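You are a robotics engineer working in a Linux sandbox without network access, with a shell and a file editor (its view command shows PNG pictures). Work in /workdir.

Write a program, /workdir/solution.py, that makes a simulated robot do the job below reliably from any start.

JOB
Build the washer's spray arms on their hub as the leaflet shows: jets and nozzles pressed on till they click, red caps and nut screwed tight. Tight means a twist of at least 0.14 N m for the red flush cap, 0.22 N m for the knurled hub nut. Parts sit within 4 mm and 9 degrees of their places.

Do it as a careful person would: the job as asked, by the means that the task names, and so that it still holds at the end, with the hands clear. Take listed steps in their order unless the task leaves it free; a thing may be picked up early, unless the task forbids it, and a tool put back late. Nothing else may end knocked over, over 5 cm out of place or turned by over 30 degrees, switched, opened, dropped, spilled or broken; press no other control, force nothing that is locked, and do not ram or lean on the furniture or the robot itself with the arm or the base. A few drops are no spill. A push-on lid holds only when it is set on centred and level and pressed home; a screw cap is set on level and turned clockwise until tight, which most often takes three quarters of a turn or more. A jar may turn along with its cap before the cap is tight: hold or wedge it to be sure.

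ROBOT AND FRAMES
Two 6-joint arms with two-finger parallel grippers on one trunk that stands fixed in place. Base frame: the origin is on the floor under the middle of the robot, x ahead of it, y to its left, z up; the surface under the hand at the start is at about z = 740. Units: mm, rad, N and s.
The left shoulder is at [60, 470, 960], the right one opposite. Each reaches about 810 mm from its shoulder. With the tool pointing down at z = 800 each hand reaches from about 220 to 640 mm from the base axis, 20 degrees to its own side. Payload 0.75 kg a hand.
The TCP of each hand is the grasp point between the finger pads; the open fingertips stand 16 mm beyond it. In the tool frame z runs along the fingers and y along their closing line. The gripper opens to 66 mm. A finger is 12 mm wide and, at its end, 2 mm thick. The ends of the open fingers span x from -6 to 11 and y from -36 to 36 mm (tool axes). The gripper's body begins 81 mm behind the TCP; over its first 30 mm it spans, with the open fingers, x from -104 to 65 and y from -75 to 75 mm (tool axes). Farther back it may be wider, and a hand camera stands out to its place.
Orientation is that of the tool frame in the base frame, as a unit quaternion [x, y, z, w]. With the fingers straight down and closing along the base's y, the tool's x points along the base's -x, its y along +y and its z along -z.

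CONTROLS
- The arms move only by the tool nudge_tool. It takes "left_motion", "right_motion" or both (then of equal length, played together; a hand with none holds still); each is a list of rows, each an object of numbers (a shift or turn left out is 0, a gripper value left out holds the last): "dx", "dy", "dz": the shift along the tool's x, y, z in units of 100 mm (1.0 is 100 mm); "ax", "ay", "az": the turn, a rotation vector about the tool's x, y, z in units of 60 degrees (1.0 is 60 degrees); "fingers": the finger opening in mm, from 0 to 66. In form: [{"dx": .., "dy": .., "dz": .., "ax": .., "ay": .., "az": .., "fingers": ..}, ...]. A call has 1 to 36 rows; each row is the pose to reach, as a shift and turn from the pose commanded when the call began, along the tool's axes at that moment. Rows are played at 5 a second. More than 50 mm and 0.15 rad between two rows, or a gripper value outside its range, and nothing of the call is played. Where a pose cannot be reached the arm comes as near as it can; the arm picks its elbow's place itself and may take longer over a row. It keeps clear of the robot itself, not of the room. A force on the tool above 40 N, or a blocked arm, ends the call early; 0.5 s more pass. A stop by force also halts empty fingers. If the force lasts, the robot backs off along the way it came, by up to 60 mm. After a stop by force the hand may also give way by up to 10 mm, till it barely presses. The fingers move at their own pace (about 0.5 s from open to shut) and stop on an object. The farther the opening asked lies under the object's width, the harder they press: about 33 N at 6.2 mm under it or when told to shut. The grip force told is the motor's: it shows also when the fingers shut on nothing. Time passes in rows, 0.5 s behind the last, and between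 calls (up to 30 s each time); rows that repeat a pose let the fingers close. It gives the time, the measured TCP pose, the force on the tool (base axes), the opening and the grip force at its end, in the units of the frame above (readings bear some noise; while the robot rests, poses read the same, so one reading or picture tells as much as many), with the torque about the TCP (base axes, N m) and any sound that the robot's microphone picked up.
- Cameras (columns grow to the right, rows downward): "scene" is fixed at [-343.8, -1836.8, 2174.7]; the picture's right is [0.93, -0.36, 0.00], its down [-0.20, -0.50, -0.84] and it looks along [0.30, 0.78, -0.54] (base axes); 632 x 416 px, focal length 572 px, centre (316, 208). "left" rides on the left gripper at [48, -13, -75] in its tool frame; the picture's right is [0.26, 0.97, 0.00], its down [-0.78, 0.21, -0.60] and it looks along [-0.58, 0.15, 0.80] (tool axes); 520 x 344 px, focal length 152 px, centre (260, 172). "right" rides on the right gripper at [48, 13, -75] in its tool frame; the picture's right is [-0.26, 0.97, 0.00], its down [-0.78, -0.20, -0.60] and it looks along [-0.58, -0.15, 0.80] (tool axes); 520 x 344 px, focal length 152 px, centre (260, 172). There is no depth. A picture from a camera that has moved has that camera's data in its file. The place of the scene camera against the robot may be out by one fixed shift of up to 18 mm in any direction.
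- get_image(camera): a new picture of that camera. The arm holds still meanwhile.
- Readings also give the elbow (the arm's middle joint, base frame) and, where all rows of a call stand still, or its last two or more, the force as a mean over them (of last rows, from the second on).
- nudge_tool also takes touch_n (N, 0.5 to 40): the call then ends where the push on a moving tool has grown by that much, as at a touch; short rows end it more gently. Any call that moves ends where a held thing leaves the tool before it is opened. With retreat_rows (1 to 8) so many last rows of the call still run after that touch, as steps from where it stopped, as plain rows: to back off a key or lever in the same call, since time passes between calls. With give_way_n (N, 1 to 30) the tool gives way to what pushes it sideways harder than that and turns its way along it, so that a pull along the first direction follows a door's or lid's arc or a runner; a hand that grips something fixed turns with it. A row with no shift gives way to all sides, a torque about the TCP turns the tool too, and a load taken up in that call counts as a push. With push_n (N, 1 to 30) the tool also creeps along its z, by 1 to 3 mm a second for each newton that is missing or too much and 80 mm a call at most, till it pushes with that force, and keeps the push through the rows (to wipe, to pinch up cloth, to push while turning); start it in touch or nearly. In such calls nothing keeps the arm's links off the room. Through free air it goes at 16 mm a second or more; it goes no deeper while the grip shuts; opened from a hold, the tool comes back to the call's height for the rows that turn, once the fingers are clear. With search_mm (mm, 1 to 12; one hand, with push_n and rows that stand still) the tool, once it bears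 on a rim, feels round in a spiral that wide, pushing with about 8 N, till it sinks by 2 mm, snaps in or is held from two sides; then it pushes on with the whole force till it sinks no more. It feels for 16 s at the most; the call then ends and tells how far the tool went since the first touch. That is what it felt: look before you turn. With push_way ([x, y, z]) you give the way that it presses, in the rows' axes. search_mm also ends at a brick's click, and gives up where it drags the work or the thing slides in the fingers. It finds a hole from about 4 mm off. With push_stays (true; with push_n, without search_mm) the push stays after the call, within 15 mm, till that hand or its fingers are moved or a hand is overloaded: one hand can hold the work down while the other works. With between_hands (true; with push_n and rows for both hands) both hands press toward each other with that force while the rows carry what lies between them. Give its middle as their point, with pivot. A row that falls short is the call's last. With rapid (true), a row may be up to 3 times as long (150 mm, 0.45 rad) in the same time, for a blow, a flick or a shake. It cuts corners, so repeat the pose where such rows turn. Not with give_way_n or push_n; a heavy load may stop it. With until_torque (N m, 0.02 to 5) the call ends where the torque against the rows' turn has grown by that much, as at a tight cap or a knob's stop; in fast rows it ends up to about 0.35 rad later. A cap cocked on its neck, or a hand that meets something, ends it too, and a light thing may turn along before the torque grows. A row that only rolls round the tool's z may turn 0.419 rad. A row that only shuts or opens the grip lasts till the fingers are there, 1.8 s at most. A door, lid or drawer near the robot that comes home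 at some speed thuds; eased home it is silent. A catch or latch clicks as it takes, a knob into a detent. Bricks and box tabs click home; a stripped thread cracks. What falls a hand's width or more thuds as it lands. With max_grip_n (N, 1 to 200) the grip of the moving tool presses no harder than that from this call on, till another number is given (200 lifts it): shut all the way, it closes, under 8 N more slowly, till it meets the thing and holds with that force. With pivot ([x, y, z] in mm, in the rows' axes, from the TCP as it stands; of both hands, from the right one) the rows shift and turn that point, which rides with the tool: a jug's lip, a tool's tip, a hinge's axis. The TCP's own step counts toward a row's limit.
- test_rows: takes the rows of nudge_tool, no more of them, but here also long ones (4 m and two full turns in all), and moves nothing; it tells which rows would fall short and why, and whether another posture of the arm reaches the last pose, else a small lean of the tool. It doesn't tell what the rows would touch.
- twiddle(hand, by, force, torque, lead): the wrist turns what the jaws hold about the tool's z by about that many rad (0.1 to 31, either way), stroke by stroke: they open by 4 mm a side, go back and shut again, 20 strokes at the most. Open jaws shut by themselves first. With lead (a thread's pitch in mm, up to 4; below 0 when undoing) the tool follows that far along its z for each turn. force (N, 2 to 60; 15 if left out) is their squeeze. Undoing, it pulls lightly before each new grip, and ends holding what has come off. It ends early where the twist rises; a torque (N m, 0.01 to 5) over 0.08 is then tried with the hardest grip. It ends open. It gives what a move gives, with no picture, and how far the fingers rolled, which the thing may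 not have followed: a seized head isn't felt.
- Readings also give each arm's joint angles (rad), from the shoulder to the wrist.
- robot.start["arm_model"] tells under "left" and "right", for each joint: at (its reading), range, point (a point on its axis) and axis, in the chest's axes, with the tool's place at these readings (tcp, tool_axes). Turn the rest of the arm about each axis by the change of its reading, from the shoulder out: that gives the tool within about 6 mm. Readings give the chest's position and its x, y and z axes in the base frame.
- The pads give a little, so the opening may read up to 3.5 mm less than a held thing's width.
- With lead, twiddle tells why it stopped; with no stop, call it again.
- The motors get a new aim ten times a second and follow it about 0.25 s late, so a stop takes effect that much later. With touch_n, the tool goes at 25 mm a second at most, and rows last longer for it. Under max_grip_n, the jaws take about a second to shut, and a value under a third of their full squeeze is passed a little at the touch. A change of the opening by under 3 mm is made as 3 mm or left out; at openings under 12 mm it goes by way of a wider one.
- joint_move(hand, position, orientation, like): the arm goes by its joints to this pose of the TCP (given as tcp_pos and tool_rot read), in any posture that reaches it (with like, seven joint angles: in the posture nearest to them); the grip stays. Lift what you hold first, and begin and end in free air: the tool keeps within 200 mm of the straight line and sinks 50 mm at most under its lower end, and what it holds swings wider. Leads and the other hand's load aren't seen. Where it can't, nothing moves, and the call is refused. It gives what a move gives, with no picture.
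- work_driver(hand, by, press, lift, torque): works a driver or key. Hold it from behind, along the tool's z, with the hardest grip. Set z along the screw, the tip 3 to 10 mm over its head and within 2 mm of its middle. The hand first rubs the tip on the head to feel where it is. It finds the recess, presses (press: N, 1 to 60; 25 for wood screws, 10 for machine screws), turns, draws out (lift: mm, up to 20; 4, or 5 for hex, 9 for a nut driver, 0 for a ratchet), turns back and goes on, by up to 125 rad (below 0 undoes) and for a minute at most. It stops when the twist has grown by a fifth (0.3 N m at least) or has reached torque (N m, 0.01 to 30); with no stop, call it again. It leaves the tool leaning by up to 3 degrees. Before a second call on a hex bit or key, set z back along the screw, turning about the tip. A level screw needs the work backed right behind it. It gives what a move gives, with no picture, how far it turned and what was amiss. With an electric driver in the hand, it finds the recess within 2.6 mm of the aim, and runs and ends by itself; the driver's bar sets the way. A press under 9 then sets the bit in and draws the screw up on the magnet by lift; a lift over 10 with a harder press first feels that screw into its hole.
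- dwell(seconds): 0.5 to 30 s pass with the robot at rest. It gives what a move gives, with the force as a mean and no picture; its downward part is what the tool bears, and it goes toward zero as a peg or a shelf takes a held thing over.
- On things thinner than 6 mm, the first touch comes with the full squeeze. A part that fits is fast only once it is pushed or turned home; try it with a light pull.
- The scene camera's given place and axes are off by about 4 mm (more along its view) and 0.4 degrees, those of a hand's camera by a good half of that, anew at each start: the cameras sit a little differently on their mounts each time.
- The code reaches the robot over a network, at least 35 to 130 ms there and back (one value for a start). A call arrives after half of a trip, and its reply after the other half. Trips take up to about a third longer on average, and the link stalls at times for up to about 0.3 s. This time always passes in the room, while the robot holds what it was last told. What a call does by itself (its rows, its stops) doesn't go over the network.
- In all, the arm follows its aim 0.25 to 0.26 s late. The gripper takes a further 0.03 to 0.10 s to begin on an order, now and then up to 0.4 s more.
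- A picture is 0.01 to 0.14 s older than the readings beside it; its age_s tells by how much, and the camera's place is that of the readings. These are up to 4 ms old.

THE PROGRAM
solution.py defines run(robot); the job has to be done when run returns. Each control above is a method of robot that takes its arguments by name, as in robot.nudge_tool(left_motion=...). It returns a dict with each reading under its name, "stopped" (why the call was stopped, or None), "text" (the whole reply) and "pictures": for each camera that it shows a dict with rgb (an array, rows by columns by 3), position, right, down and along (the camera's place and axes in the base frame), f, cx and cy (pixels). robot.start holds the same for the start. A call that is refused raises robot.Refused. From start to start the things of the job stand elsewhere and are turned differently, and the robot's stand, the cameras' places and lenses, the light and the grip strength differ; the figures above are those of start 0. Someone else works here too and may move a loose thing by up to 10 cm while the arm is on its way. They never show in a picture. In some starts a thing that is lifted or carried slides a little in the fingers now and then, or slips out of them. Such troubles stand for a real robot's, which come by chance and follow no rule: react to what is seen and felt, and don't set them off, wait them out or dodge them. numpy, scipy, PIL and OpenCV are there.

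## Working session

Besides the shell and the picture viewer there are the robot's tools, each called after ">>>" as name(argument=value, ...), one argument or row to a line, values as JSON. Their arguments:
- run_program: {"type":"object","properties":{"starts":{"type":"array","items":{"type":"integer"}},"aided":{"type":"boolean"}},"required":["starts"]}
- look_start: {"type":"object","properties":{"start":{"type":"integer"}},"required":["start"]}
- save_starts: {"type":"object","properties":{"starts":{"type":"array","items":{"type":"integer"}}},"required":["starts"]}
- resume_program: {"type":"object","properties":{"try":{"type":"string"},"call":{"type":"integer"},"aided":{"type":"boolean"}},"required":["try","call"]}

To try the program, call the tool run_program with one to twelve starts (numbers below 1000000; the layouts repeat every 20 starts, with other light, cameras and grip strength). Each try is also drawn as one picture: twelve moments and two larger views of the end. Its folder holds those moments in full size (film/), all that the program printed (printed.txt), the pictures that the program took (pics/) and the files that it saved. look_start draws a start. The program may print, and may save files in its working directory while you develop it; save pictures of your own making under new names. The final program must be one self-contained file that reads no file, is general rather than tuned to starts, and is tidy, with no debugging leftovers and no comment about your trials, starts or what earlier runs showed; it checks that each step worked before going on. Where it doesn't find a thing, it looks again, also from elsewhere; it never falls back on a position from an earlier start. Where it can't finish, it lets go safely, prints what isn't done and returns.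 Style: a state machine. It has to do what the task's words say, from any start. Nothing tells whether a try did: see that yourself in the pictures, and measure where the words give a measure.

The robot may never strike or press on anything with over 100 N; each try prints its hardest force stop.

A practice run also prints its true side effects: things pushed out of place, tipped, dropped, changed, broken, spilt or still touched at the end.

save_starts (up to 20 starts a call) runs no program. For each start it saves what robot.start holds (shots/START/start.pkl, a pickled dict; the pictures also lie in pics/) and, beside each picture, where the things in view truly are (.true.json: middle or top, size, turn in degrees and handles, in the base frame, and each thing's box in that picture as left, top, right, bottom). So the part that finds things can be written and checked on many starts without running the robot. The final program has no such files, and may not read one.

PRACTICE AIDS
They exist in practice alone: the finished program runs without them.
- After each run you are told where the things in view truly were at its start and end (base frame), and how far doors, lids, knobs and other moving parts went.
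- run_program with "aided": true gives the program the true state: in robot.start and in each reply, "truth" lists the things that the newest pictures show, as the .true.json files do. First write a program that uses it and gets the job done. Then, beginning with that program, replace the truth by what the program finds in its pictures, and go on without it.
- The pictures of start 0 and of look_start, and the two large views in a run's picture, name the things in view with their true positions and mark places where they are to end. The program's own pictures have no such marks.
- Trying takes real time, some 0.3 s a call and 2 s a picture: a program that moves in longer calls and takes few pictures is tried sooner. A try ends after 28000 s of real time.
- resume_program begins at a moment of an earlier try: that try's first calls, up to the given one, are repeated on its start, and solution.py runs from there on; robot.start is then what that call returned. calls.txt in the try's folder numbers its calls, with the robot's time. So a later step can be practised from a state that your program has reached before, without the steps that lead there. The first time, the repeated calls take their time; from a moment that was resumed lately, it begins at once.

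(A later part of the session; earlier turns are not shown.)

```bash
cd /workdir && ls && wc -l src/* && cat src/g_job.py
```

```text
ba.py
ba2.py
cal1.py
cal2.py
ck.py
dv.py
e1.py
e2.py
e3.py
e4.py
fake.py
fing.py
geo.py
kin.py
kp.py
lay.py
lib0.py
lib1.py
mk.sh
mont.py
old
orth.py
pics
pr.py
pv.py
runs
rv.py
servo.py
shots
sj.py
sj2.py
solution.py
src
st.py
start0
sv2.py
t1.py
t2.py
tb.py
tb2.py
tp.py
tplan.py
tr.py
tv.py
tv2.py
tv3.py
v
vis0.py
  124 src/a_kin.py
  202 src/b_hand.py
  147 src/c_parts.py
  267 src/d_view.py
  169 src/e_survey.py
  126 src/f_plan.py
  610 src/g_job.py
   13 src/t_noise.py
   10 src/t_survey.py
   59 src/x_rec.py
 1727 total


# ---------------------------------------------------------------- the job

# Poses of the left hand (x, y, z, heading, tilt) that show its half of the bench, and swings and tilts that show the hub.
BENCH_POSES = ((330, 120, 960, -60, 0), (400, 60, 940, -30, 20), (380, -40, 930, -80, 30), (470, 160, 960, -70, 5),
               (560, 110, 930, -25, 35), (430, 180, 920, 5, 45), (570, 300, 950, -60, 10), (620, 450, 940, 10, 15),
               (450, 360, 960, 40, 0), (450, 560, 960, -10, -10), (310, 480, 960, 30, -5), (300, 280, 950, -20, -15))
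HUB_POSES = ((0, 15), (-40, 35), (0, 50), (50, 35), (30, 10))
SEARCH_STEPS = [(0, 0)] + [(r * math.cos(a), r * math.sin(a)) for r, count in ((2.0, 6), (3.8, 10))
                           for a in np.arange(count) * 2 * math.pi / count]
ATTEMPTS = 6
PIECE = rad(16)                                             # of a turning stroke, between two readings of the twist
PROUD = {JET: 1.0, NOZZLE: 5.0, CAP: 2.5, NUT: 7.5}         # mm above its seat, before it is pressed or screwed
PITCH = {CAP: 0.85, NUT: 1.25}                              # mm a turn
PLAY = {WASH_ARM: 0.05, RINSE_ARM: 0.12}                    # rad by which an arm tips on the shaft


class Seat:
    """A place in the assembly: on the hub, or along the arm that sits in the seat host."""

    def __init__(self, kind, height, entry, host=None, offset=0.0, turn=0.0):
        self.kind, self.height, self.entry = kind, height, entry
        self.host, self.offset, self.turn = host, offset, turn
        self.part, self.done, self.failures = None, False, 0
        self.bias, self.turned = np.zeros(3), 0.0

    def on(self, carrier):
        return Thing(self.kind, carrier.at([self.offset, 0, self.height]), carrier.yaw + self.turn)


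def leaflet():
    """The seats in the order in which the leaflet fills them."""
    wash, rinse = Seat(WASH_ARM, 39, SHAFT_TOP, turn=math.pi / 2), Seat(RINSE_ARM, 89, SHAFT_TOP)
    return [Seat(RING, 30, SHAFT_TOP), wash, *[Seat(JET, 24, 33, wash, x) for x in JET_PEGS],
            *[Seat(CAP, 24, 33, wash, x) for x in CAP_STUDS], Seat(SPACER, 63, SHAFT_TOP), rinse,
            *[Seat(NOZZLE, 16, 24, rinse, x) for x in NOZZLE_PEGS], Seat(RING, 105, SHAFT_TOP), Seat(NUT, 114, STUD_TOP)]


class Job:
    """The state machine. Each state is a method that returns the next state, or None at the end."""

    def __init__(self, robot):
        self.robot = robot
        self.hands = [Hand(robot, "left"), Hand(robot, "right")]
        self.cameras = {hand: Camera(hand) for hand in self.hands}
        self.hand = self.hands[0]
        self.seats = leaflet()
        self.seat = self.seats[0]
        self.hub, self.loose = None, []
        self.part = self.move = self.hold = None

    def run(self):
        state = self.survey
        while state:
            try:
                state = state()
            except (Setback, self.robot.Refused) as trouble:
                print(f"{self.seat.kind.name}: {trouble}")
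                hopeless = state == self.finish or self.seat.failures > ATTEMPTS + 4
                state = None if hopeless else self.recover
        self.report()

    # ------------------------------------------------------------ what is where

    def carrier(self, seat):
        return seat.host.part if seat.host else self.hub

    def straight_place(self, seat):
        return seat.on(seat.host.on(self.hub) if seat.host else self.hub)

    def mounted(self):
        return [seat.part for seat in self.seats if seat.part]

    def obstacles(self, without=None):
        """The blocks that a hand has to keep clear of: parts, hub, leaflet and the robot's own stand."""
        stand = [(0, 0, 1, 0, 185, 650, 0, 840)]
        if self.hub is None:
            return np.array(stand + [(600, 0, 1, 0, 400, 800, 0, TABLE + STUD_TOP)], float)
        x, y = self.hub.p[:2]
        card = [(x + 350 + back, y, 1, 0, 100, 270, 0, TABLE + top) for back, top in ((0, 60), (35, 130), (70, 200), (105, 280))]
        things = [thing for thing in [self.hub] + self.loose + self.mounted() if thing is not without]
        return np.vstack([blocks_of(things), card, stand])

    # ------------------------------------------------------------ getting about

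    def shortfall(self, tcp, R):
        """How much higher the working hand, with what it holds, has to be to pass a pose safely."""
        points = hand_points(66)[::3]
        if self.hold:
            points = np.vstack([points, self.hold.kind.underside @ self.hold.R.T + self.hold.p])
        points = points @ R.T + tcp
        level, upright = gaps(points, self.obstacles(self.part if self.hold else None))
        return max(0.0, TABLE + 35 - points[:, 2].min(), (22 - upright - 3 * np.maximum(level - 35, 0)).max())

    def go(self, p, R, **options):
        """Takes the working hand to a pose, no higher over the bench than it has to."""
        self.hand.travel(self.hand.within_reach(p, R), R, self.shortfall, **options)

    def back_off(self):
        """Draws the working hand straight up into free air."""
        hand = self.hand
        path = hand.rise(*hand.goal, max(self.shortfall(*hand.goal), 15), hand.q[3])
        hand.goal = hand.pose(path[-1])
        hand.drive(path, free=False)
        hand.anchor()

    def park(self):
        self.go(np.array([300.0, 520.0 * self.hand.side, 1000.0]), tool_axes(0, 0))

    def use(self, hand):
        if hand is not self.hand:
            self.park()
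            self.hand = hand

    def shoot(self):
        return self.cameras[self.hand].shoot()

    def carry(self, p, heading, **options):
        self.hand.line(*self.hold.tool_pose(p, heading), **options)

    def held_at(self):
        return self.hold.part_pose(*self.hand.pose())[0]

    def let_go(self):
        """Opens the fingers and draws them up past the part."""
        kind, self.hold = self.hold.kind, None
        self.hand.relax(rest=0)
        self.hand.set_fingers(kind.jaws)
        p, R = self.hand.goal
        self.hand.line(self.hand.within_reach(p + UP * (kind.height + 12), R), step=8)

    # ------------------------------------------------------------ states

    def look_from(self, hand, poses):
        self.use(hand)
        views = []
        for p, R in poses:
            self.go(p, R, fingers=66, rest=2)
            views.append(self.shoot())
        return views

    def pose_to_see(self, hand, p, swing, tilt, distance):
        """A pose from which the hand's camera has a place in plain view, short of the fingers."""
        heading = hand.azimuth(p) + rad(swing)
        R = tool_axes(heading, rad(tilt))
        tcp = p - distance * tool_axes(heading, rad(tilt + 8))[:, 2] - R @ self.cameras[hand].mount
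        return np.r_[tcp[:2], max(tcp[2], TABLE + STUD_TOP + 45)], R

    def view_bench(self):
        """Pictures of the whole bench from both hands, turned a little further at each attempt."""
        turn = 12 * ((self.seat.failures + 1) % 3 - 1)
        return [view for hand in sorted(self.hands, key=lambda hand: hand is not self.hand) for view in self.look_from(
            hand, [(np.array([x, y * hand.side, z], float), tool_axes(rad(heading + turn) * hand.side, rad(tilt)))
                   for x, y, z, heading, tilt in BENCH_POSES])]

    def survey(self):
        """Looks the bench over with both hands, calibrates them and lists the parts."""
        for self.hand in self.hands:
            self.hand.anchor()
            self.park()
        views = self.view_bench()
        for camera in self.cameras.values():
            own = [view for view in views if view.camera is camera]
            camera.learn_white(own)
            camera.learn_mount(own[:6])
        middle = find_hub(views)[0].p
        for hand in self.hands:
            views += self.look_from(hand, [self.pose_to_see(hand, middle, swing * hand.side, tilt, 270) for swing, tilt in HUB_POSES])
        self.hub = calibrate(self.hands, views)
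        for hand in self.hands:
            hand.goal = hand.pose()
        self.loose = take_stock(views, self.hub, [], [seat.kind for seat in self.seats])
        return self.choose

    def choose(self):
        """Picks the next seat, a part for it and a way to bring it there."""
        self.seat = seat = next((seat for seat in self.seats if not seat.done), None)
        if seat is None:
            self.seat = self.seats[-1]
            return self.finish
        if seat.failures >= ATTEMPTS:
            return self.finish
        self.part = None
        if seat.kind.long and self.clear_the_way():
            return self.fetch
        parts = [part for part in self.loose if part.kind is seat.kind]
        if not parts:
            raise Setback("none is in sight")
        lift = max(seat.entry + 20 - seat.height, 30)
        goal = Options(self.hands, seat.on(self.carrier(seat)), self.obstacles(), lift)
        picks = {part: Options(self.hands, part, self.obstacles(part)) for part in parts}
        moves = {part: picks[part].move_to(goal) for part in parts}
        self.part = min(parts, key=lambda part: (moves[part].cost, picks[part].cost()))
        self.move = moves[self.part]
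        if self.move.cost > 5 + goal.cost():
            self.move = cheapest([self.move, self.by_way_of_bench(picks[self.part], goal)])
        if self.move.cost == math.inf:
            raise Setback("no hand can bring it to its place")
        return self.fetch

    def free_places(self, part):
        """Places on the bench with room for a part, also once both arms are on the hub."""
        others = [thing for thing in [self.hub] + self.loose if thing is not part]
        arms = [self.straight_place(seat) for seat in self.seats if seat.kind.long and seat.kind is not part.kind]
        places = []
        for x, y in itertools.product(np.arange(-185, 130, 35), np.arange(-400, 401, 40)):
            for yaw in np.arange(0, math.pi, rad(15)) if part.kind.long else [0.0]:
                place = Thing(part.kind, self.hub.at([x, y, 0]), yaw)
                rim = place.at(part.kind.underside) - self.hub.p
                if rim[:, 0].max() < 220 and abs(rim[:, 1]).max() < 500 and norm(place.p - part.p) > 30:
                    above = self.mounted() if part.kind.long else arms
                    place.match = min(room_around(place, others), room_around(place, above), 45)
                    if place.match > 14:
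                        places.append(place)
        return places

    def by_way_of_bench(self, pick, goal=None):
        """A move that puts a part down where it is easy to take, for goal if one is given."""
        takers = [hand for (hand, _), (cost, _) in (goal or pick).ways.items() if cost < (goal or pick).cost() + 2]
        givers = [hand for (hand, _), (cost, _) in pick.ways.items() if cost < pick.cost() + 2]

        def unhandiness(place):
            reach = [min(self.wrist_reach(hand, place) for hand in hands or self.hands) for hands in (givers, takers)]
            return max(*reach, 430) - 2 * place.match

        moves = []
        for place in sorted(self.free_places(pick.place), key=unhandiness)[:24 if pick.place.kind.long else 6]:
            there = Options(self.hands, place, self.obstacles(pick.place))
            move = pick.move_to(there)
            moves.append(move._replace(cost=move.cost + 4 + (there.move_to(goal).cost if goal else there.cost())))
        return cheapest(moves)

    @staticmethod
    def wrist_reach(hand, place):
        """How far from the shoulder the wrist is when the hand, somewhat tilted, takes a part."""
        away = (place.p - shoulder(hand.side))[:2]
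        if not place.kind.long:
            return norm(away) - 110
        return min(norm(away + sign * 110 * place.R[:2, 0]) for sign in (1, -1))

    def clear_the_way(self):
        """Plans to move a loose part that would be out of reach once the next arm is on the hub."""
        arm = self.straight_place(self.seat)
        for part in self.loose:
            if part.kind is not arm.kind and room_around(part, [arm]) < 70:
                blocks = np.vstack([self.obstacles(part), arm.blocks()])
                if room_around(part, [arm]) < 8 or Options(self.hands, part, blocks).cost() > 8:
                    self.part, self.move = part, self.by_way_of_bench(Options(self.hands, part, self.obstacles(part)))
                    if self.move.cost < math.inf:
                        return True
        return False

    def fetch(self):
        """Looks at the part from two heights, takes it and lifts it."""
        part, hold, hand = self.part, self.move.hold, self.move.hold.hand
        kind, planned = part.kind, Thing(part.kind, part.p, part.yaw)
        self.use(hand)

        def pose(height):
            turned = wrap(part.yaw - planned.yaw, math.pi) if kind.long else 0.0
            return hold.tool_pose(part.p + UP * height, self.move.pick_heading + turned)

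        self.go(*pose(kind.height + 55), fingers=kind.jaws, rest=2)
        views = [self.shoot()]
        if not sight(views, part):
            return self.search
        if norm(part.p - planned.p) > 8 or abs(wrap(part.yaw - planned.yaw)) > 0.1:
            return self.choose
        hand.line(*pose(kind.height + 14), rest=2)
        views.append(self.shoot())
        if not sight(views, part):
            return self.search
        hand.line(*pose(5), step=6)
        hand.line(*pose(0), step=3)
        hand.settle(1.6)
        self.grip(hold, part.p)
        hand.line(hand.goal[0] + UP * 15, step=5, rest=0)
        return self.put_down if self.move.place.p[2] < TABLE + 5 else self.line_up

    def grip(self, hold, p):
        """Shuts the fingers on a part that stands at p."""
        hand, kind = hold.hand, hold.kind
        hand.set_fingers(0, 4)
        if not kind.width - 4 < hand.opening < kind.width + 1.5:
            raise Setback(f"the fingers shut to {hand.opening:.0f} mm")
        tcp, R = hand.pose()
        hold.p = R.T @ (p - tcp) * [1, 0, 1]
        self.hold, hand.heard = hold, ""
        hand.relax(rest=0)

    def holds_on(self):
        return self.hold is not None and self.hand.opening > self.hold.kind.width - 6

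    def look_at_load(self):
        """Takes a picture, reads from it how the part sits in the fingers, and blanks the part out."""
        if not self.holds_on():
            raise Setback("it has left the fingers")
        view, hold = self.shoot(), self.hold
        tcp, R = view.tool
        part = Thing(hold.kind, tcp)
        part.p, part.R = hold.part_pose(tcp, R)
        axes = block_diag(R, R)
        doubt = axes @ np.diag(np.array([1.2, 0.5, 2.0, 0.015, 0.05, 0.015]) ** 2) @ axes.T
        adjust([view], [part], (6, 4, 3, 2, 1.5), [doubt], [WOBBLE * 1e-4])
        hold.seen = part.match > 0.55
        if hold.seen:
            hold.p, hold.R = R.T @ (part.p - tcp), R.T @ part.R
        view.mask(part.at(hold.kind.hull))
        return view

    def set_aside(self):
        """Finds room on the bench for the part in the hand."""
        hold, blocks = self.hold, self.obstacles(self.part)
        places = sorted(self.free_places(self.part), key=lambda place: self.wrist_reach(hold.hand, place) - 3 * place.match)
        self.move = cheapest(Move(cost, hold, heading, place, heading)
                             for place in places[:30] for cost, heading in [hold.best_heading(place, blocks)])
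        if self.move.cost == math.inf:
            raise Setback("there is no room to put it down")
        return self.put_down

    def put_down(self):
        place, heading = self.move.place, self.move.place_heading
        self.go(*self.hold.tool_pose(place.p + UP * 25, heading), rest=2)
        self.look_at_load()
        self.carry(place.p + UP * 5, heading, step=6)
        self.carry(place.p - UP * 1.5, heading, step=2, free=False)
        self.part.p, self.part.R = np.r_[self.held_at()[:2], TABLE], rot_z(heading)
        self.let_go()
        return self.choose

    def line_up(self):
        """Looks at the seat from two heights and centres the part over it."""
        seat, hand, heading = self.seat, self.hand, self.move.place_heading
        local = carrier = self.carrier(seat)
        top = (seat.entry if seat.host else STUD_TOP) - seat.height
        aside = rot_z(heading) @ [0, 55 * hand.side, 0] if seat.kind.long else np.zeros(3)
        views = []
        for offset in (aside + UP * (top + (28 if seat.kind.long else 42)), UP * (top + 14)):
            p, R = self.hold.tool_pose(seat.on(local).p + offset, heading)
            if views:
                hand.line(hand.within_reach(p, R), R, rest=2)
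            else:
                self.go(p, R, rest=2)
            views.append(self.look_at_load())
            if not self.hold.sound():
                seat.failures += 1
                return self.set_aside
            local = measure_carrier(views, carrier, self.hub)
        if seat.host:
            carrier.R = local.R
        self.place = seat.on(local)
        self.carry(self.place.p + seat.bias + UP * (seat.entry - seat.height + 4), heading, step=5)
        hand.settle(1.3)
        if hand.blocked():
            raise Setback("it meets something above its seat")
        return self.set_on if seat.host else self.slide_on

    def slide_on(self):
        """Leads a part down the shaft or the stud, feeling round if it lands on the rim."""
        seat, hand, heading = self.seat, self.hand, self.move.place_heading
        mouth, bottom = self.place.p + UP * (seat.entry - seat.height), self.place.p[2] + PROUD.get(seat.kind, 0)
        depth = min(11.0, mouth[2] - bottom)
        for step in SEARCH_STEPS:
            p, R = self.hold.tool_pose(mouth + [*step, -depth], heading)
            if any(step):
                hand.come_down(p, R, depth + 6, rest=2, free=False)
            else:
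                hand.line(p, R, step=3, rest=2, free=False)
            if self.held_at()[2] < mouth[2] - 0.57 * depth:
                break
        else:
            raise Setback("it does not go on")
        axis, before = self.held_at()[:2], math.inf
        while bottom + 2 < self.held_at()[2] < before - 1.5:
            before = self.held_at()[2]
            self.carry(np.r_[axis, max(before - 14, bottom - 1.5)], heading, step=3.5, free=False)
        self.install()
        self.let_go()
        return self.tighten if seat.kind is NUT else self.check

    def install(self):
        place = self.seat.on(self.carrier(self.seat))
        self.part.p, self.part.R, self.seat.part = place.p, place.R, self.part
        self.loose.remove(self.part)

    def on_peg(self, proud, tip):
        """The tool's pose with the held part proud of its seat, when the arm has tipped under it by tip."""
        place, arm = self.place, self.seat.host.kind
        about = np.cross(UP, place.p - self.hub.p)
        about /= norm(about)
        pivot = np.r_[self.hub.p[:2], place.p[2] - arm.blocks[0, 4] / 2]
        p = pivot + from_rotvec(about * tip) @ (place.p + self.seat.bias + UP * proud - pivot) + UP * 18 * tip
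        for share in (1, 0.7, 0.4, 0):
            R = from_rotvec(about * tip * share) @ self.hold.tool_pose(p, self.move.place_heading)[1]
            q = self.hand.angles(p - R @ self.hold.p, R, self.hand.q[3])
            if q is not None and q[2] > 0.5:
                break
        return p - R @ self.hold.p, R

    def bear_down(self, newtons):
        """Pushes the held part onto the tipped arm. Gives how far it then is from sitting home."""
        hand, tip = self.hand, PLAY[self.seat.host.kind]
        home = self.on_peg(0, tip)[0]
        outward = (self.place.p - self.hub.p) * [1, 1, 0] / abs(self.seat.offset)
        hand.follow([self.on_peg(max((hand.pose()[0] - home)[2] - 0.5, -5), tip)], push=-newtons * (UP + tip * outward),
                    rest=2, free=False, way=[0, 1, 0, 0, 0, 0])
        return hand.pose()[0] - home

    def set_on(self):
        """Sets a part on its peg or stud, and goes on down till the arm has tipped as far as its play allows."""
        seat, hand = self.seat, self.hand
        proud, play = PROUD[seat.kind], PLAY[seat.host.kind]
        hand.follow([self.on_peg(height, 0) for height in np.arange(proud, seat.entry - seat.height + 2, 3)[::-1]]
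                    + [self.on_peg(proud, tip) for tip in np.linspace(0, play, 5)[1:]] + [self.on_peg(proud - 1.5, play)],
                    rest=2, free=False)
        for _ in range(2):
            miss = self.bear_down(4)
        outward = (self.place.p - self.hub.p) * [1, 1, 0] / abs(seat.offset)
        if miss[2] > proud + 3.2 or abs(miss @ outward) > 3:
            seat.bias = np.clip(seat.bias - 0.5 * miss, -2, 2) * [1, 1, 0]
            raise Setback("it stands on the rim")
        if seat.kind is not CAP:
            return self.press
        self.level_arm()
        return self.tighten

    def clicked(self):
        return self.seat.kind in (JET, NOZZLE) and any(sound in self.hand.heard for sound in ("snap", "click"))

    def press(self):
        """Presses a jet or a nozzle on, ever harder, till it clicks."""
        for newtons in (8, 12, 16, 19, 22):
            if not self.clicked():
                self.bear_down(newtons)
        if not self.clicked():
            raise Setback("it did not click")
        self.level_arm()
        return self.check

    def level_arm(self):
        """Leads an arm back, by the part held on it, to lie level and straight, and lets go."""
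        seat, heading = self.seat, self.move.place_heading
        self.install()
        p, straight = self.place.p + UP * PROUD[CAP] * (seat.kind is CAP), seat.host.on(self.hub)
        self.carry(p, heading, step=3, free=False)
        across = straight.R[:, 1]
        self.carry(p + across * (across @ (self.straight_place(seat).p - p)), heading, step=3, free=False)
        self.swing_arm(seat)
        self.let_go()

    def swing_arm(self, seat):
        """Notes that the arm under a seat has followed the part held on it."""
        arm, lever = seat.host.part, (self.held_at() - self.hub.p) * np.sign(seat.offset)
        arm.R = rot_z(math.atan2(lever[1], lever[0]))
        for other in self.seats:
            if other.part and other.host is seat.host:
                other.part.p = other.on(arm).p

    def plan_strokes(self, seat, sweeps):
        """The hold, first heading and sweep that suit a seated part best."""
        place, blocks = seat.on(self.carrier(seat)), self.obstacles(seat.part)
        plans = []
        for sweep in sweeps:
            for (hand, tilt), (cost, heading) in Options(self.hands, place, blocks, 30, sweep).ways.items():
                plans.append((cost + 6 / (sweep + 0.1) + (hand is not self.hand), Hold(hand, place.kind, tilt), heading, sweep))
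        cost, *plan = min(plans, key=lambda plan: plan[0])
        if cost == math.inf:
            raise Setback("no hand can take hold of it")
        return plan

    def straddle(self, part, hold, heading):
        """Brings the open fingers round a part of the assembly."""
        self.use(hold.hand)
        self.go(*hold.tool_pose(part.p + UP * 30, heading), fingers=part.kind.jaws, rest=2)
        if not sight([self.shoot()], part, 5, 1.0):
            raise Setback("it is not on its seat")
        self.hand.line(*hold.tool_pose(part.p, heading), step=5)

    def stroke(self, heading, sweep, stiff):
        """Turns the held part clockwise in short pieces till it resists. Gives the twist after each piece."""
        hand, middle, twists = self.hand, self.held_at(), []
        while len(twists) < round(sweep / PIECE):
            headings = heading - PIECE * (len(twists) + np.array([1, 2, 3]) / 3)
            hand.follow([self.hold.tool_pose(middle, h) for h in headings], rest=0, free=False)
            twists.append(hand.torque[2])
            if twists[-1] > stiff or abs(hand.miss() @ rot_z(headings[-1])[:, 0]) > 4:
                break
        return twists

    def tighten(self):
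        """Turns a cap or the nut stroke by stroke till the fingers slip on it again and again."""
        seat, part = self.seat, self.seat.part
        plan, first, sweep = self.plan_strokes(seat, (8 * PIECE, 6 * PIECE, 3 * PIECE))
        hand, floor, twists = plan.hand, seat.on(self.carrier(seat)).p[2], []

        def height():
            return floor + max(PROUD[part.kind] - PITCH[part.kind] * seat.turned / (2 * math.pi), 0)

        part.p[2] = height()
        self.straddle(part, plan, first)
        while seat.turned < 2 * math.pi * (PROUD[part.kind] / PITCH[part.kind] + 3 + seat.failures):
            part.p[2] = height()
            if not sight([self.shoot()], part, 2, 0.5):
                raise Setback("it is not seen between the fingers")
            hand.goal = plan.tool_pose(part.p, first)
            hand.settle(1.8, 2)
            self.grip(Hold(hand, part.kind, plan.tilt), part.p)
            stiff = 0.11 + 0.005 * hand.squeeze
            latest = self.stroke(first, sweep, stiff)
            twists += latest
            seat.turned += len(latest) * PIECE
            part.p = self.held_at()
            if seat.host:
                self.swing_arm(seat)
            if len(twists) >= 3 and min(twists[-3:]) > stiff:
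                self.let_go()
                return self.check
            self.hold = None
            hand.relax(rest=0)
            hand.set_fingers(part.kind.jaws, 2)
            back = np.linspace(first - len(latest) * PIECE, first, 2 * len(latest) + 1)[1:]
            hand.follow([plan.tool_pose(part.p, heading) for heading in back])
        raise Setback("it does not get tight")

    def check(self):
        """Looks whether the part sits on its seat."""
        seat = self.seat
        place = seat.on(self.carrier(seat))
        seen = Thing(seat.kind, place.p, place.yaw)
        if not sight([self.shoot()], seen, 4 if seat.host else 1.5, 3) or seen.p[2] > place.p[2] + 3.5:
            raise Setback("it is not seen sitting home")
        seat.part.p, seat.part.R = place.p, seen.R
        seat.done = True
        return self.choose

    def recover(self):
        """Backs away from a setback, and goes on with the part in the hand or looks for it."""
        seat, hand = self.seat, self.hand
        seat.failures += 1
        hand.relax()
        if self.hold and not seat.part:
            self.part.p = np.r_[self.held_at()[:2], TABLE]
            if self.clicked():
                self.install()
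        if seat.part or not self.holds_on():
            self.hold = None
            hand.set_fingers(self.part.kind.jaws if self.part else 66)
        self.back_off()
        if self.hub is None:
            return self.survey if seat.failures < ATTEMPTS else self.finish
        if self.hold:
            again = seat.failures % 3 and seat.failures < ATTEMPTS and self.move.place.p[2] > TABLE + 5
            return self.line_up if again else self.set_aside
        return self.search

    def look_around(self, p, distance, swings=(0, 50, -50)):
        turn = 17 * (self.seat.failures % 3 - 1)
        return self.look_from(self.hand, [self.pose_to_see(self.hand, p, swing + turn, 15, distance) for swing in swings])

    def search(self):
        """Looks for a part: on its seat, then near where it was, then all over the bench."""
        seat = self.seat
        self.part = part = self.part or Thing(seat.kind, self.hub.p)
        if seat.failures >= ATTEMPTS:
            return self.finish
        if part in self.loose:
            self.loose.remove(part)
        place = seat.on(self.carrier(seat))
        if part.kind is seat.kind and norm((part.p - place.p)[:2]) < 25:
            found = find_on_axis(self.look_around(place.p, 170, (0, 40)), place, seat.entry - seat.height + 8)
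            if found:
                part.p, part.R = found.p, found.R
                return self.take_up(found.p[2] - place.p[2])
        seat.part = None
        found = take_stock(self.look_around(np.r_[part.p[:2], TABLE], 290), self.hub, self.loose, [part.kind])
        if not found:
            found = take_stock(self.view_bench(), self.hub, self.loose, [part.kind])
        if not found:
            raise Setback("it was not found again")
        self.loose += found
        return self.choose

    def take_up(self, proud):
        """Goes on with a part that was found on its seat, standing proud of it by so much."""
        seat = self.seat
        if seat.kind in PITCH and proud < PROUD[seat.kind] + 3.5:
            seat.part = self.part
            return self.tighten
        if proud < 3.5 and (seat.part or not seat.host):
            seat.part, seat.done = self.part, True
        else:
            seat.part = None
            self.loose.append(self.part)
        return self.choose

    def finish(self):
        """Lets go, clears the work and says how far the job has got."""
        if self.hold:
            self.let_go()
        self.park()
        return None

    def report(self):
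        missing = [seat.kind.name for seat in self.seats if not seat.done]
        print("Not done: " + ", ".join(missing) if missing else "The spray arms are built.")


def run(robot):
    Job(robot).run()
```

```bash
cd /workdir && cat src/b_hand.py src/c_parts.py
```

```text
# ---------------------------------------------------------------- moving a hand

PAD = np.array([3.5, 0.0, 11.0])                         # middle of the pads' ends, tool frame
STIFFNESS = np.array([48, 260, 227, 78, 80, 12.0])       # N m per rad of each joint's servo
SAG = np.array([0, 2.4, 2.2, 15, 13, 0]) * 1e-3          # rad per N m of gravity
FRICTION = np.array([4, 11, 6.5, 1.5, 1, 1.5]) * 1e-3    # rad by which a joint trails its command
LEARNING = np.array([0.6, 0.6, 0.5, 0.4, 0.35, 0.4])     # share of a joint's miss that is corrected
JOINT_RANGE = np.array([[-2.9, -1.7, 0.36, -2.9, -1.7, -2.9], [2.9, 1.19, 2.9, 2.9, 2.1, 2.9]])


class Setback(Exception):
    """A step did not go as planned."""


def true_pose(side, q, errors):
    """The TCP's pose at the motor angles q, given the arm's errors: 6 joint offsets, 4 joint
    compliances, 3 shifts and 2 leans of its foot, and 3 turns of its camera."""
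    p, R = forward(side, q + joint_errors(side, q, errors))
    lean = from_rotvec([*errors[13:15], 0])
    return shoulder(side) + errors[10:13] + lean @ (p - shoulder(side)), lean @ R


def joint_errors(side, q, errors):
    return errors[:6] + np.r_[0, errors[6:10], 0] * gravity_torque(side, q)


class Hand:
    """One arm, steered joint by joint with its sag and friction allowed for."""

    def __init__(self, robot, name):
        self.robot, self.name = robot, name
        self.side = 1 if name == "left" else -1
        self.errors = np.zeros(18)
        self.way = np.zeros(6)
        self.forth, self.back = FRICTION.copy(), -FRICTION
        self.heard, self.adrift = "", True
        self.read(robot.start)
        self.command = self.q - SAG * gravity_torque(self.side, self.q)
        self.goal = self.pose()

    def read(self, reply):
        def reading(key):
            return np.array(reply[f"{self.name}_{key}"], float)

        axes = Rotation.from_quat(reading("tool_rot")).as_matrix()
        self.q = fit_angles(self.side, reading("joint angles")[[0, 1, 3, 4, 5, 6]],
                            reading("tcp_pos"), axes, 100)
        self.force = reading("mean force" if f"{self.name}_mean force" in reply else "force")
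        self.torque = reading("wrist_torque")
        self.opening, self.squeeze = float(reading("opening")), float(reading("finger_force"))
        self.heard += str(reply.get("heard", ""))

    def pose(self, q=None):
        return true_pose(self.side, self.q if q is None else q, self.errors)

    def angles(self, p, R, roll=0.0):
        """Motor angles that truly bring the TCP to a pose; None where there are none."""
        lean, foot = from_rotvec([*self.errors[13:15], 0]), shoulder(self.side)
        q = inverse(self.side, foot + lean.T @ (p - foot - self.errors[10:13]), lean.T @ R, roll)
        if q is None:
            return None
        q = q - joint_errors(self.side, q - joint_errors(self.side, q, self.errors), self.errors)
        return q if (q > JOINT_RANGE[0]).all() and (q < JOINT_RANGE[1]).all() else None

    def azimuth(self, p):
        return math.atan2(p[1] - shoulder(self.side)[1], p[0] - shoulder(self.side)[0])

    def send(self, commands, fingers=None, **options):
        """Plays joint commands as rows of the tool."""
        p0, R0 = forward(self.side, self.command)
        rows = []
        for q in commands:
            p, R = forward(self.side, q)
            step = np.r_[R0.T @ (p - p0) / 100, to_rotvec(R0.T @ R) / rad(60)]
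            rows.append(dict(zip(("dx", "dy", "dz", "ax", "ay", "az"), step.tolist())))
            if fingers is not None:
                rows[-1]["fingers"] = float(np.clip(fingers, 0, 66))
        reply = self.robot.nudge_tool(**{f"{self.name}_motion": rows}, **options)
        self.read(reply)
        self.command = commands[-1]
        if reply["stopped"]:
            self.command, self.goal = self.q - SAG * gravity_torque(self.side, self.q), self.pose()
            self.adrift = True
            raise Setback(f"the {self.name} hand was stopped: {reply['stopped'][:90]}")

    def drive(self, path, fingers=None, rest=1, push=None, free=True, way=None, **options):
        """Leads the joints along a path, each ahead by what it trails in the way it goes. With push,
        the pads bear on with that force. In free air, what is missing at the end corrects that lead."""
        commands, last, previous, turned_at = [], self.q, self.command, self.q
        for q in path:
            moves = abs(q - last) > 0.0025
            now = np.where(moves, np.sign(q - last), self.way) if way is None else np.array(way, float)
            turned_at = np.where(now != self.way, last, turned_at)
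            self.way, last = now, np.where(moves, q, last)
            lead = (self.forth * (1 + now) + self.back * (1 - now)) / 2
            command = q - SAG * gravity_torque(self.side, q) + lead
            if push is not None:
                p, R = forward(self.side, q)
                command += jacobian(self.side, q, p + R @ PAD)[:3].T @ push / 1000 / STIFFNESS
            (p0, R0), (p1, R1) = forward(self.side, previous), forward(self.side, command)
            steps = 1 + int(max(norm(p1 - p0) / 40, norm(to_rotvec(R0.T @ R1)) / 0.13,
                                abs(command - previous).max() / 0.2))
            commands += list(np.linspace(previous, command, steps + 1)[1:])
            previous = command
        commands += [previous] * rest
        for i in range(0, len(commands), 36):
            self.send(commands[i:i + 36], fingers, **options)
        if free:
            lesson = np.clip(path[-1] - self.q, -0.012, 0.012) * LEARNING * (abs(path[-1] - turned_at) > 0.007)
            self.forth = np.clip(self.forth + lesson * (self.way > 0), FRICTION - 0.012, FRICTION + 0.012)
            self.back = np.clip(self.back + lesson * (self.way < 0), -FRICTION - 0.012, 0.012 - FRICTION)

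    def track(self, poses, roll):
        path = []
        for p, R in poses:
            path.append(self.angles(p, R, roll))
            if path[-1] is None:
                raise Setback(f"the {self.name} hand cannot reach {p.round()}")
            roll = path[-1][3]
        return path

    def follow(self, poses, **options):
        path = self.track(poses, self.q[3])
        self.goal = poses[-1]
        self.drive(path, **options)

    def line(self, p, R=None, step=10.0, **options):
        p0, R0 = self.goal
        turn = np.zeros(3) if R is None else to_rotvec(R0.T @ R)
        steps = max(1, math.ceil(max(norm(p - p0) / step, norm(turn) / 0.1)))
        self.follow([(p0 + (p - p0) * s, R0 @ from_rotvec(turn * s))
                     for s in np.linspace(0, 1, steps + 1)[1:]], **options)

    def within_reach(self, p, R):
        """The position nearest to p, toward the shoulder, that the hand reaches with these axes."""
        wrist = (p - R[:, 2] * WRIST_TO_TCP - shoulder(self.side)) * [1, 1, 0]
        for drawn_in in range(0, 120, 3):
            if self.angles(p - drawn_in * wrist / norm(wrist), R) is not None:
                return p - drawn_in * wrist / norm(wrist)
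        return p

    def rise(self, p, R, by, roll):
        """Joint path straight up from a pose, as far as the reach allows."""
        path = self.track([(p, R)], roll)
        for dz in np.linspace(0, by, math.ceil(by / 25) + 1)[1:]:
            q = self.angles(self.within_reach(p + UP * dz, R), R, path[-1][3])
            if q is not None and (abs(q[4]) > 0.15 or dz == by):
                path.append(q)
        return path

    def travel(self, p, R, shortfall, **options):
        """Goes up, across by the joints, and straight down to a pose.
        shortfall(p, R) tells how much higher the hand has to be to pass a pose safely."""
        up = self.rise(*self.goal, shortfall(*self.goal), self.q[3])
        down = self.rise(p, R, shortfall(p, R), 0.0)[::-1]
        steps = math.ceil(max(abs(down[0] - up[-1]) * [25, 25, 18, 9, 12, 9]))
        across = np.linspace(up[-1], down[0], steps + 1)[1:-1]
        for _ in range(2):
            poses = [self.pose(q) for q in across]
            lifts = np.array([shortfall(*pose) for pose in poses])
            for i, q in enumerate(across):
                lift = max(lifts - 18 * np.maximum(abs(np.arange(len(lifts)) - i) - 1, 0))
                q[1] -= lift / max(norm((poses[i][0] - shoulder(self.side))[:2]), 250)
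        self.goal = p, R
        self.drive(up[1:] + list(across) + down, **options)

    def miss(self):
        return self.pose()[0] - self.goal[0]

    def blocked(self):
        return self.miss()[2] > 3.5 and self.force[2] > 8

    def come_down(self, p, R, run_up=8.0, **options):
        """Reaches a pose from run_up above it, with every joint under way."""
        above, q = self.track([(self.within_reach(p + UP * run_up, R), R), (p, R)], self.q[3])
        start = np.where(abs(above - q) > 0.008, above, q - 0.008 * np.where(self.way < 0, -1, 1))
        self.goal = p, R
        self.drive([start, *np.linspace(start, q, 2 + int(run_up / 4))], **options)

    def settle(self, tolerance, tries=3):
        for _ in range(tries):
            if norm(self.miss() * [1, 1, 0.5]) < tolerance or self.blocked():
                break
            self.come_down(*self.goal)

    def set_fingers(self, opening, rest=3):
        self.send([self.command] * rest, opening)

    def relax(self, **options):
        """Takes the load off the joints where they stand."""
        self.goal = self.pose()
        self.drive([self.q], free=False, way=np.zeros(6), **options)

    def anchor(self):
        """Tells the robot, in free air, which pose counts as commanded, if a stop has left that in doubt."""
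        if self.adrift:
            p, R = forward(self.side, self.command)
            self.read(self.robot.joint_move(hand=self.name, position=p.tolist(),
                                            orientation=Rotation.from_matrix(R).as_quat().tolist()))
            self.adrift = False


# ---------------------------------------------------------------- the parts (mm)

def circle(radius, x=0.0, y=0.0):
    a = np.linspace(0, 2 * math.pi, max(24, int(5 * radius)), endpoint=False)
    return np.c_[x + radius * np.cos(a), y + radius * np.sin(a)]


def outline(quarter):
    """Closed anticlockwise line, a point each mm, from its first quarter."""
    quarter = np.array(quarter, float)
    half = np.vstack([quarter, quarter[::-1] * [-1, 1]])
    corners = np.vstack([half, -half, half[:1]])
    run = np.r_[0, np.cumsum(np.linalg.norm(np.diff(corners, axis=0), axis=1))]
    at = np.arange(0, run[-1] - 0.5, 1.0)
    return np.c_[np.interp(at, run, corners[:, 0]), np.interp(at, run, corners[:, 1])]


def lathe(profile, x=0.0, z=0.0):
    return np.vstack([np.c_[c, np.full(len(c), z + h)] for r, h in profile for c in [circle(r, x)]])


# How the inside of an edge differs from its outside, as weights of red, green and blue.
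DARK, BLUISH, BRASS, ANY = (-0.33, -0.33, -0.33), (-2.0, 0.0, 1.8), (1.2, 0.5, -1.2), None
BLUE, RED, YELLOW, GREEN = (-1.0, 0.0, 0.6), (0.6, -1.0, 0.0), (0.45, 0.3, -1.0), (-0.7, 0.6, -0.3)


class Body:
    """A convex piece, seen by its silhouette."""

    def __init__(self, points, colour):
        self.points, self.colour = points, colour

    def edges(self, view, p, R):
        points = self.points @ R.T + p
        pixels, depth = view.project(points)
        if depth.min() < 15:
            return np.zeros((0, 3)), np.zeros((0, 2))
        ring = cv2.convexHull(pixels.astype("f4"), returnPoints=False)[:, 0]
        ring = np.r_[ring, ring[0]]
        run = np.r_[0, np.cumsum(np.linalg.norm(np.diff(pixels[ring], axis=0), axis=1))]
        at = np.arange(1.0, run[-1], 2.0)
        side = np.searchsorted(run, at) - 1
        along = (pixels[ring[side + 1]] - pixels[ring[side]]) / np.diff(run)[side, None]
        return np.array([np.interp(at, run, c) for c in points[ring].T]).T, along[:, ::-1] * [1, -1]


class Wall:
    """An upright wall along a line: its foot shows where it faces the camera, else its top."""

    def __init__(self, line, foot, top, colour):
        self.line, self.foot, self.top, self.colour = line, foot, top, colour
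        along = np.roll(line, -1, 0) - np.roll(line, 1, 0)
        self.along = np.c_[along / np.linalg.norm(along, axis=1)[:, None], np.zeros(len(line))]
        self.outward = np.cross(self.along, UP)

    def edges(self, view, p, R):
        eye = R.T @ (view.position - p)
        facing = ((eye[:2] - self.line) * self.outward[:, :2]).sum(1) > 0
        points = np.c_[self.line, np.where(facing, self.foot, self.top)] @ R.T + p
        pixels, depth = view.project(points)
        along = view.project(points + self.along @ R.T)[0] - pixels
        length = np.linalg.norm(along, axis=1) + 1e-6
        spaced = np.diff(np.cumsum(length.clip(0, 2.5)) // 2.5, prepend=0) > 0
        keep = spaced & (depth > 15) & (eye[2] > self.top + 3)
        return points[keep], (along[:, ::-1] * [-1, 1] / length[:, None])[keep]


class Kind:
    """What is known of one sort of part. Its frame is at the middle of its underside.
    pieces are what the cameras see; blocks, as (x, half length, half width, rounding, top), the room it takes."""

    def __init__(self, name, length, width, height, pieces, blocks=None, grip_height=5.0, colour=None):
        self.name, self.length, self.width, self.height = name, length, width, height
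        self.pieces, self.grip_height, self.colour = pieces, grip_height, colour
        self.blocks = np.array(blocks or [(0, 0, 0, width / 2, height)], float)
        self.long = length > width
        self.jaws = min(66.0, width + 16.0)
        rim = pieces[0].line[::10] if self.long else circle(width / 2)[::int(width / 4)]
        self.underside = np.c_[rim, np.zeros(len(rim))]
        self.hull = np.vstack([self.underside, self.underside + UP * self.blocks[0, 4]])


def coloured(name, profile, colour, grip_height=5.0):
    width = 2 * max(r for r, _ in profile)
    return Kind(name, width, width, profile[-1][1], [Body(lathe(profile), colour)], None, grip_height, colour)


WASH_LINE = outline([(172, 0), (172, 7), (167, 14), (158, 17), (38, 20), (16, 26), (0, 26)])
RINSE_LINE = outline([(146, 0), (146, 4), (140, 9.5), (34, 10.5), (12, 21), (0, 21)])
JET_PEGS, CAP_STUDS, NOZZLE_PEGS = (50, -50, 95, -95), (152, -152), (130, 90, 50, -50, -90, -130)
SHAFT_TOP, STUD_TOP = 115.0, 129.0

HUB = Kind("hub", 110, 110, STUD_TOP, [Wall(outline([(55, 0), (55, 55), (0, 55)]), 0, 6, DARK)],
           [(0, 55, 55, 0, 11), (0, 0, 0, 27, 30), (0, 6, 9, 0, SHAFT_TOP), (0, 0, 0, 4, STUD_TOP)])
JET = coloured("blue jet", [(9.4, 0), (9.4, 12), (7.3, 15.5), (3.5, 18)], BLUE)
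NOZZLE = coloured("yellow nozzle", [(7.8, 0), (7.8, 11.5), (4, 17)], YELLOW)
CAP = coloured("red cap", [(13.4, 0), (13.4, 14.5), (12.4, 16)], RED)
SPACER = coloured("green spacer", [(17, 0), (17, 26)], GREEN, 8)
RING = Kind("white ring", 40, 40, 9, [Wall(circle(20), 0, 9, ANY), Wall(circle(11.5), 9, 9, ANY)], None, 2)
NUT = Kind("hub nut", 36, 36, 17, [Wall(circle(18), 0, 17, ANY), Wall(circle(4), 17, 17, DARK)])
WASH_ARM = Kind("wash arm", 344, 52, 33,
                [Wall(WASH_LINE, 0, 24, BLUISH), Wall(outline([(9.8, 0), (9.8, 6.8), (0, 6.8)]), 24, 24, ANY),
                 *[Wall(circle(2.5, x), 33, 33, DARK) for x in JET_PEGS]],
                [(0, 154, 0, 19, 24), (0, 14, 0, 26, 24), *[(x, 0, 0, 5.5, 33) for x in JET_PEGS + CAP_STUDS]], 6)
RINSE_ARM = Kind("rinse arm", 292, 42, 24,
                 [Wall(RINSE_LINE, 0, 16, DARK),
                  *[Body(lathe([(4, 16), (4, 23), (3, 24)], x), BRASS) for x in NOZZLE_PEGS]],
                 [(0, 136, 0, 10.5, 16), (0, 6, 0, 21, 16), *[(x, 0, 0, 4, 24) for x in NOZZLE_PEGS]], 3)


class Thing:
    """One part, and where it is thought to be."""

    def __init__(self, kind, p, yaw=0.0):
        self.kind, self.p, self.R = kind, np.array(p, float), rot_z(yaw)
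        self.match = 0.0

    @property
    def yaw(self):
        return math.atan2(self.R[1, 0], self.R[0, 0])

    def at(self, points):
        return np.asarray(points, float) @ self.R.T + self.p

    def blocks(self):
        """Rows of x, y, the cosine and sine of the turn, half length, half width, rounding and top."""
        own, way = self.kind.blocks, np.array([math.cos(self.yaw), math.sin(self.yaw)])
        return np.c_[self.p[:2] + own[:, :1] * way, np.tile(way, (len(own), 1)), own[:, 1:4], self.p[2] + own[:, 4]]


def gaps(points, blocks):
    """Level and upright distances from each point to each block, negative inside."""
    dx, dy = points[:, :1] - blocks[:, 0], points[:, 1:2] - blocks[:, 1]
    along = np.maximum(abs(dx * blocks[:, 2] + dy * blocks[:, 3]) - blocks[:, 4], 0)
    across = np.maximum(abs(dy * blocks[:, 2] - dx * blocks[:, 3]) - blocks[:, 5], 0)
    return np.hypot(along, across) - blocks[:, 6], points[:, 2:] - blocks[:, 7]


def blocks_of(things):
    return np.vstack([thing.blocks() for thing in things] + [[(1e4, 0, 1, 0, 0, 0, 0, 0)]])


def room_around(thing, others):
    """The level distance from a thing to the nearest of some others."""
    return gaps(thing.at(np.vstack([thing.kind.underside, [0, 0, 0]])), blocks_of(others))[0].min()
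```

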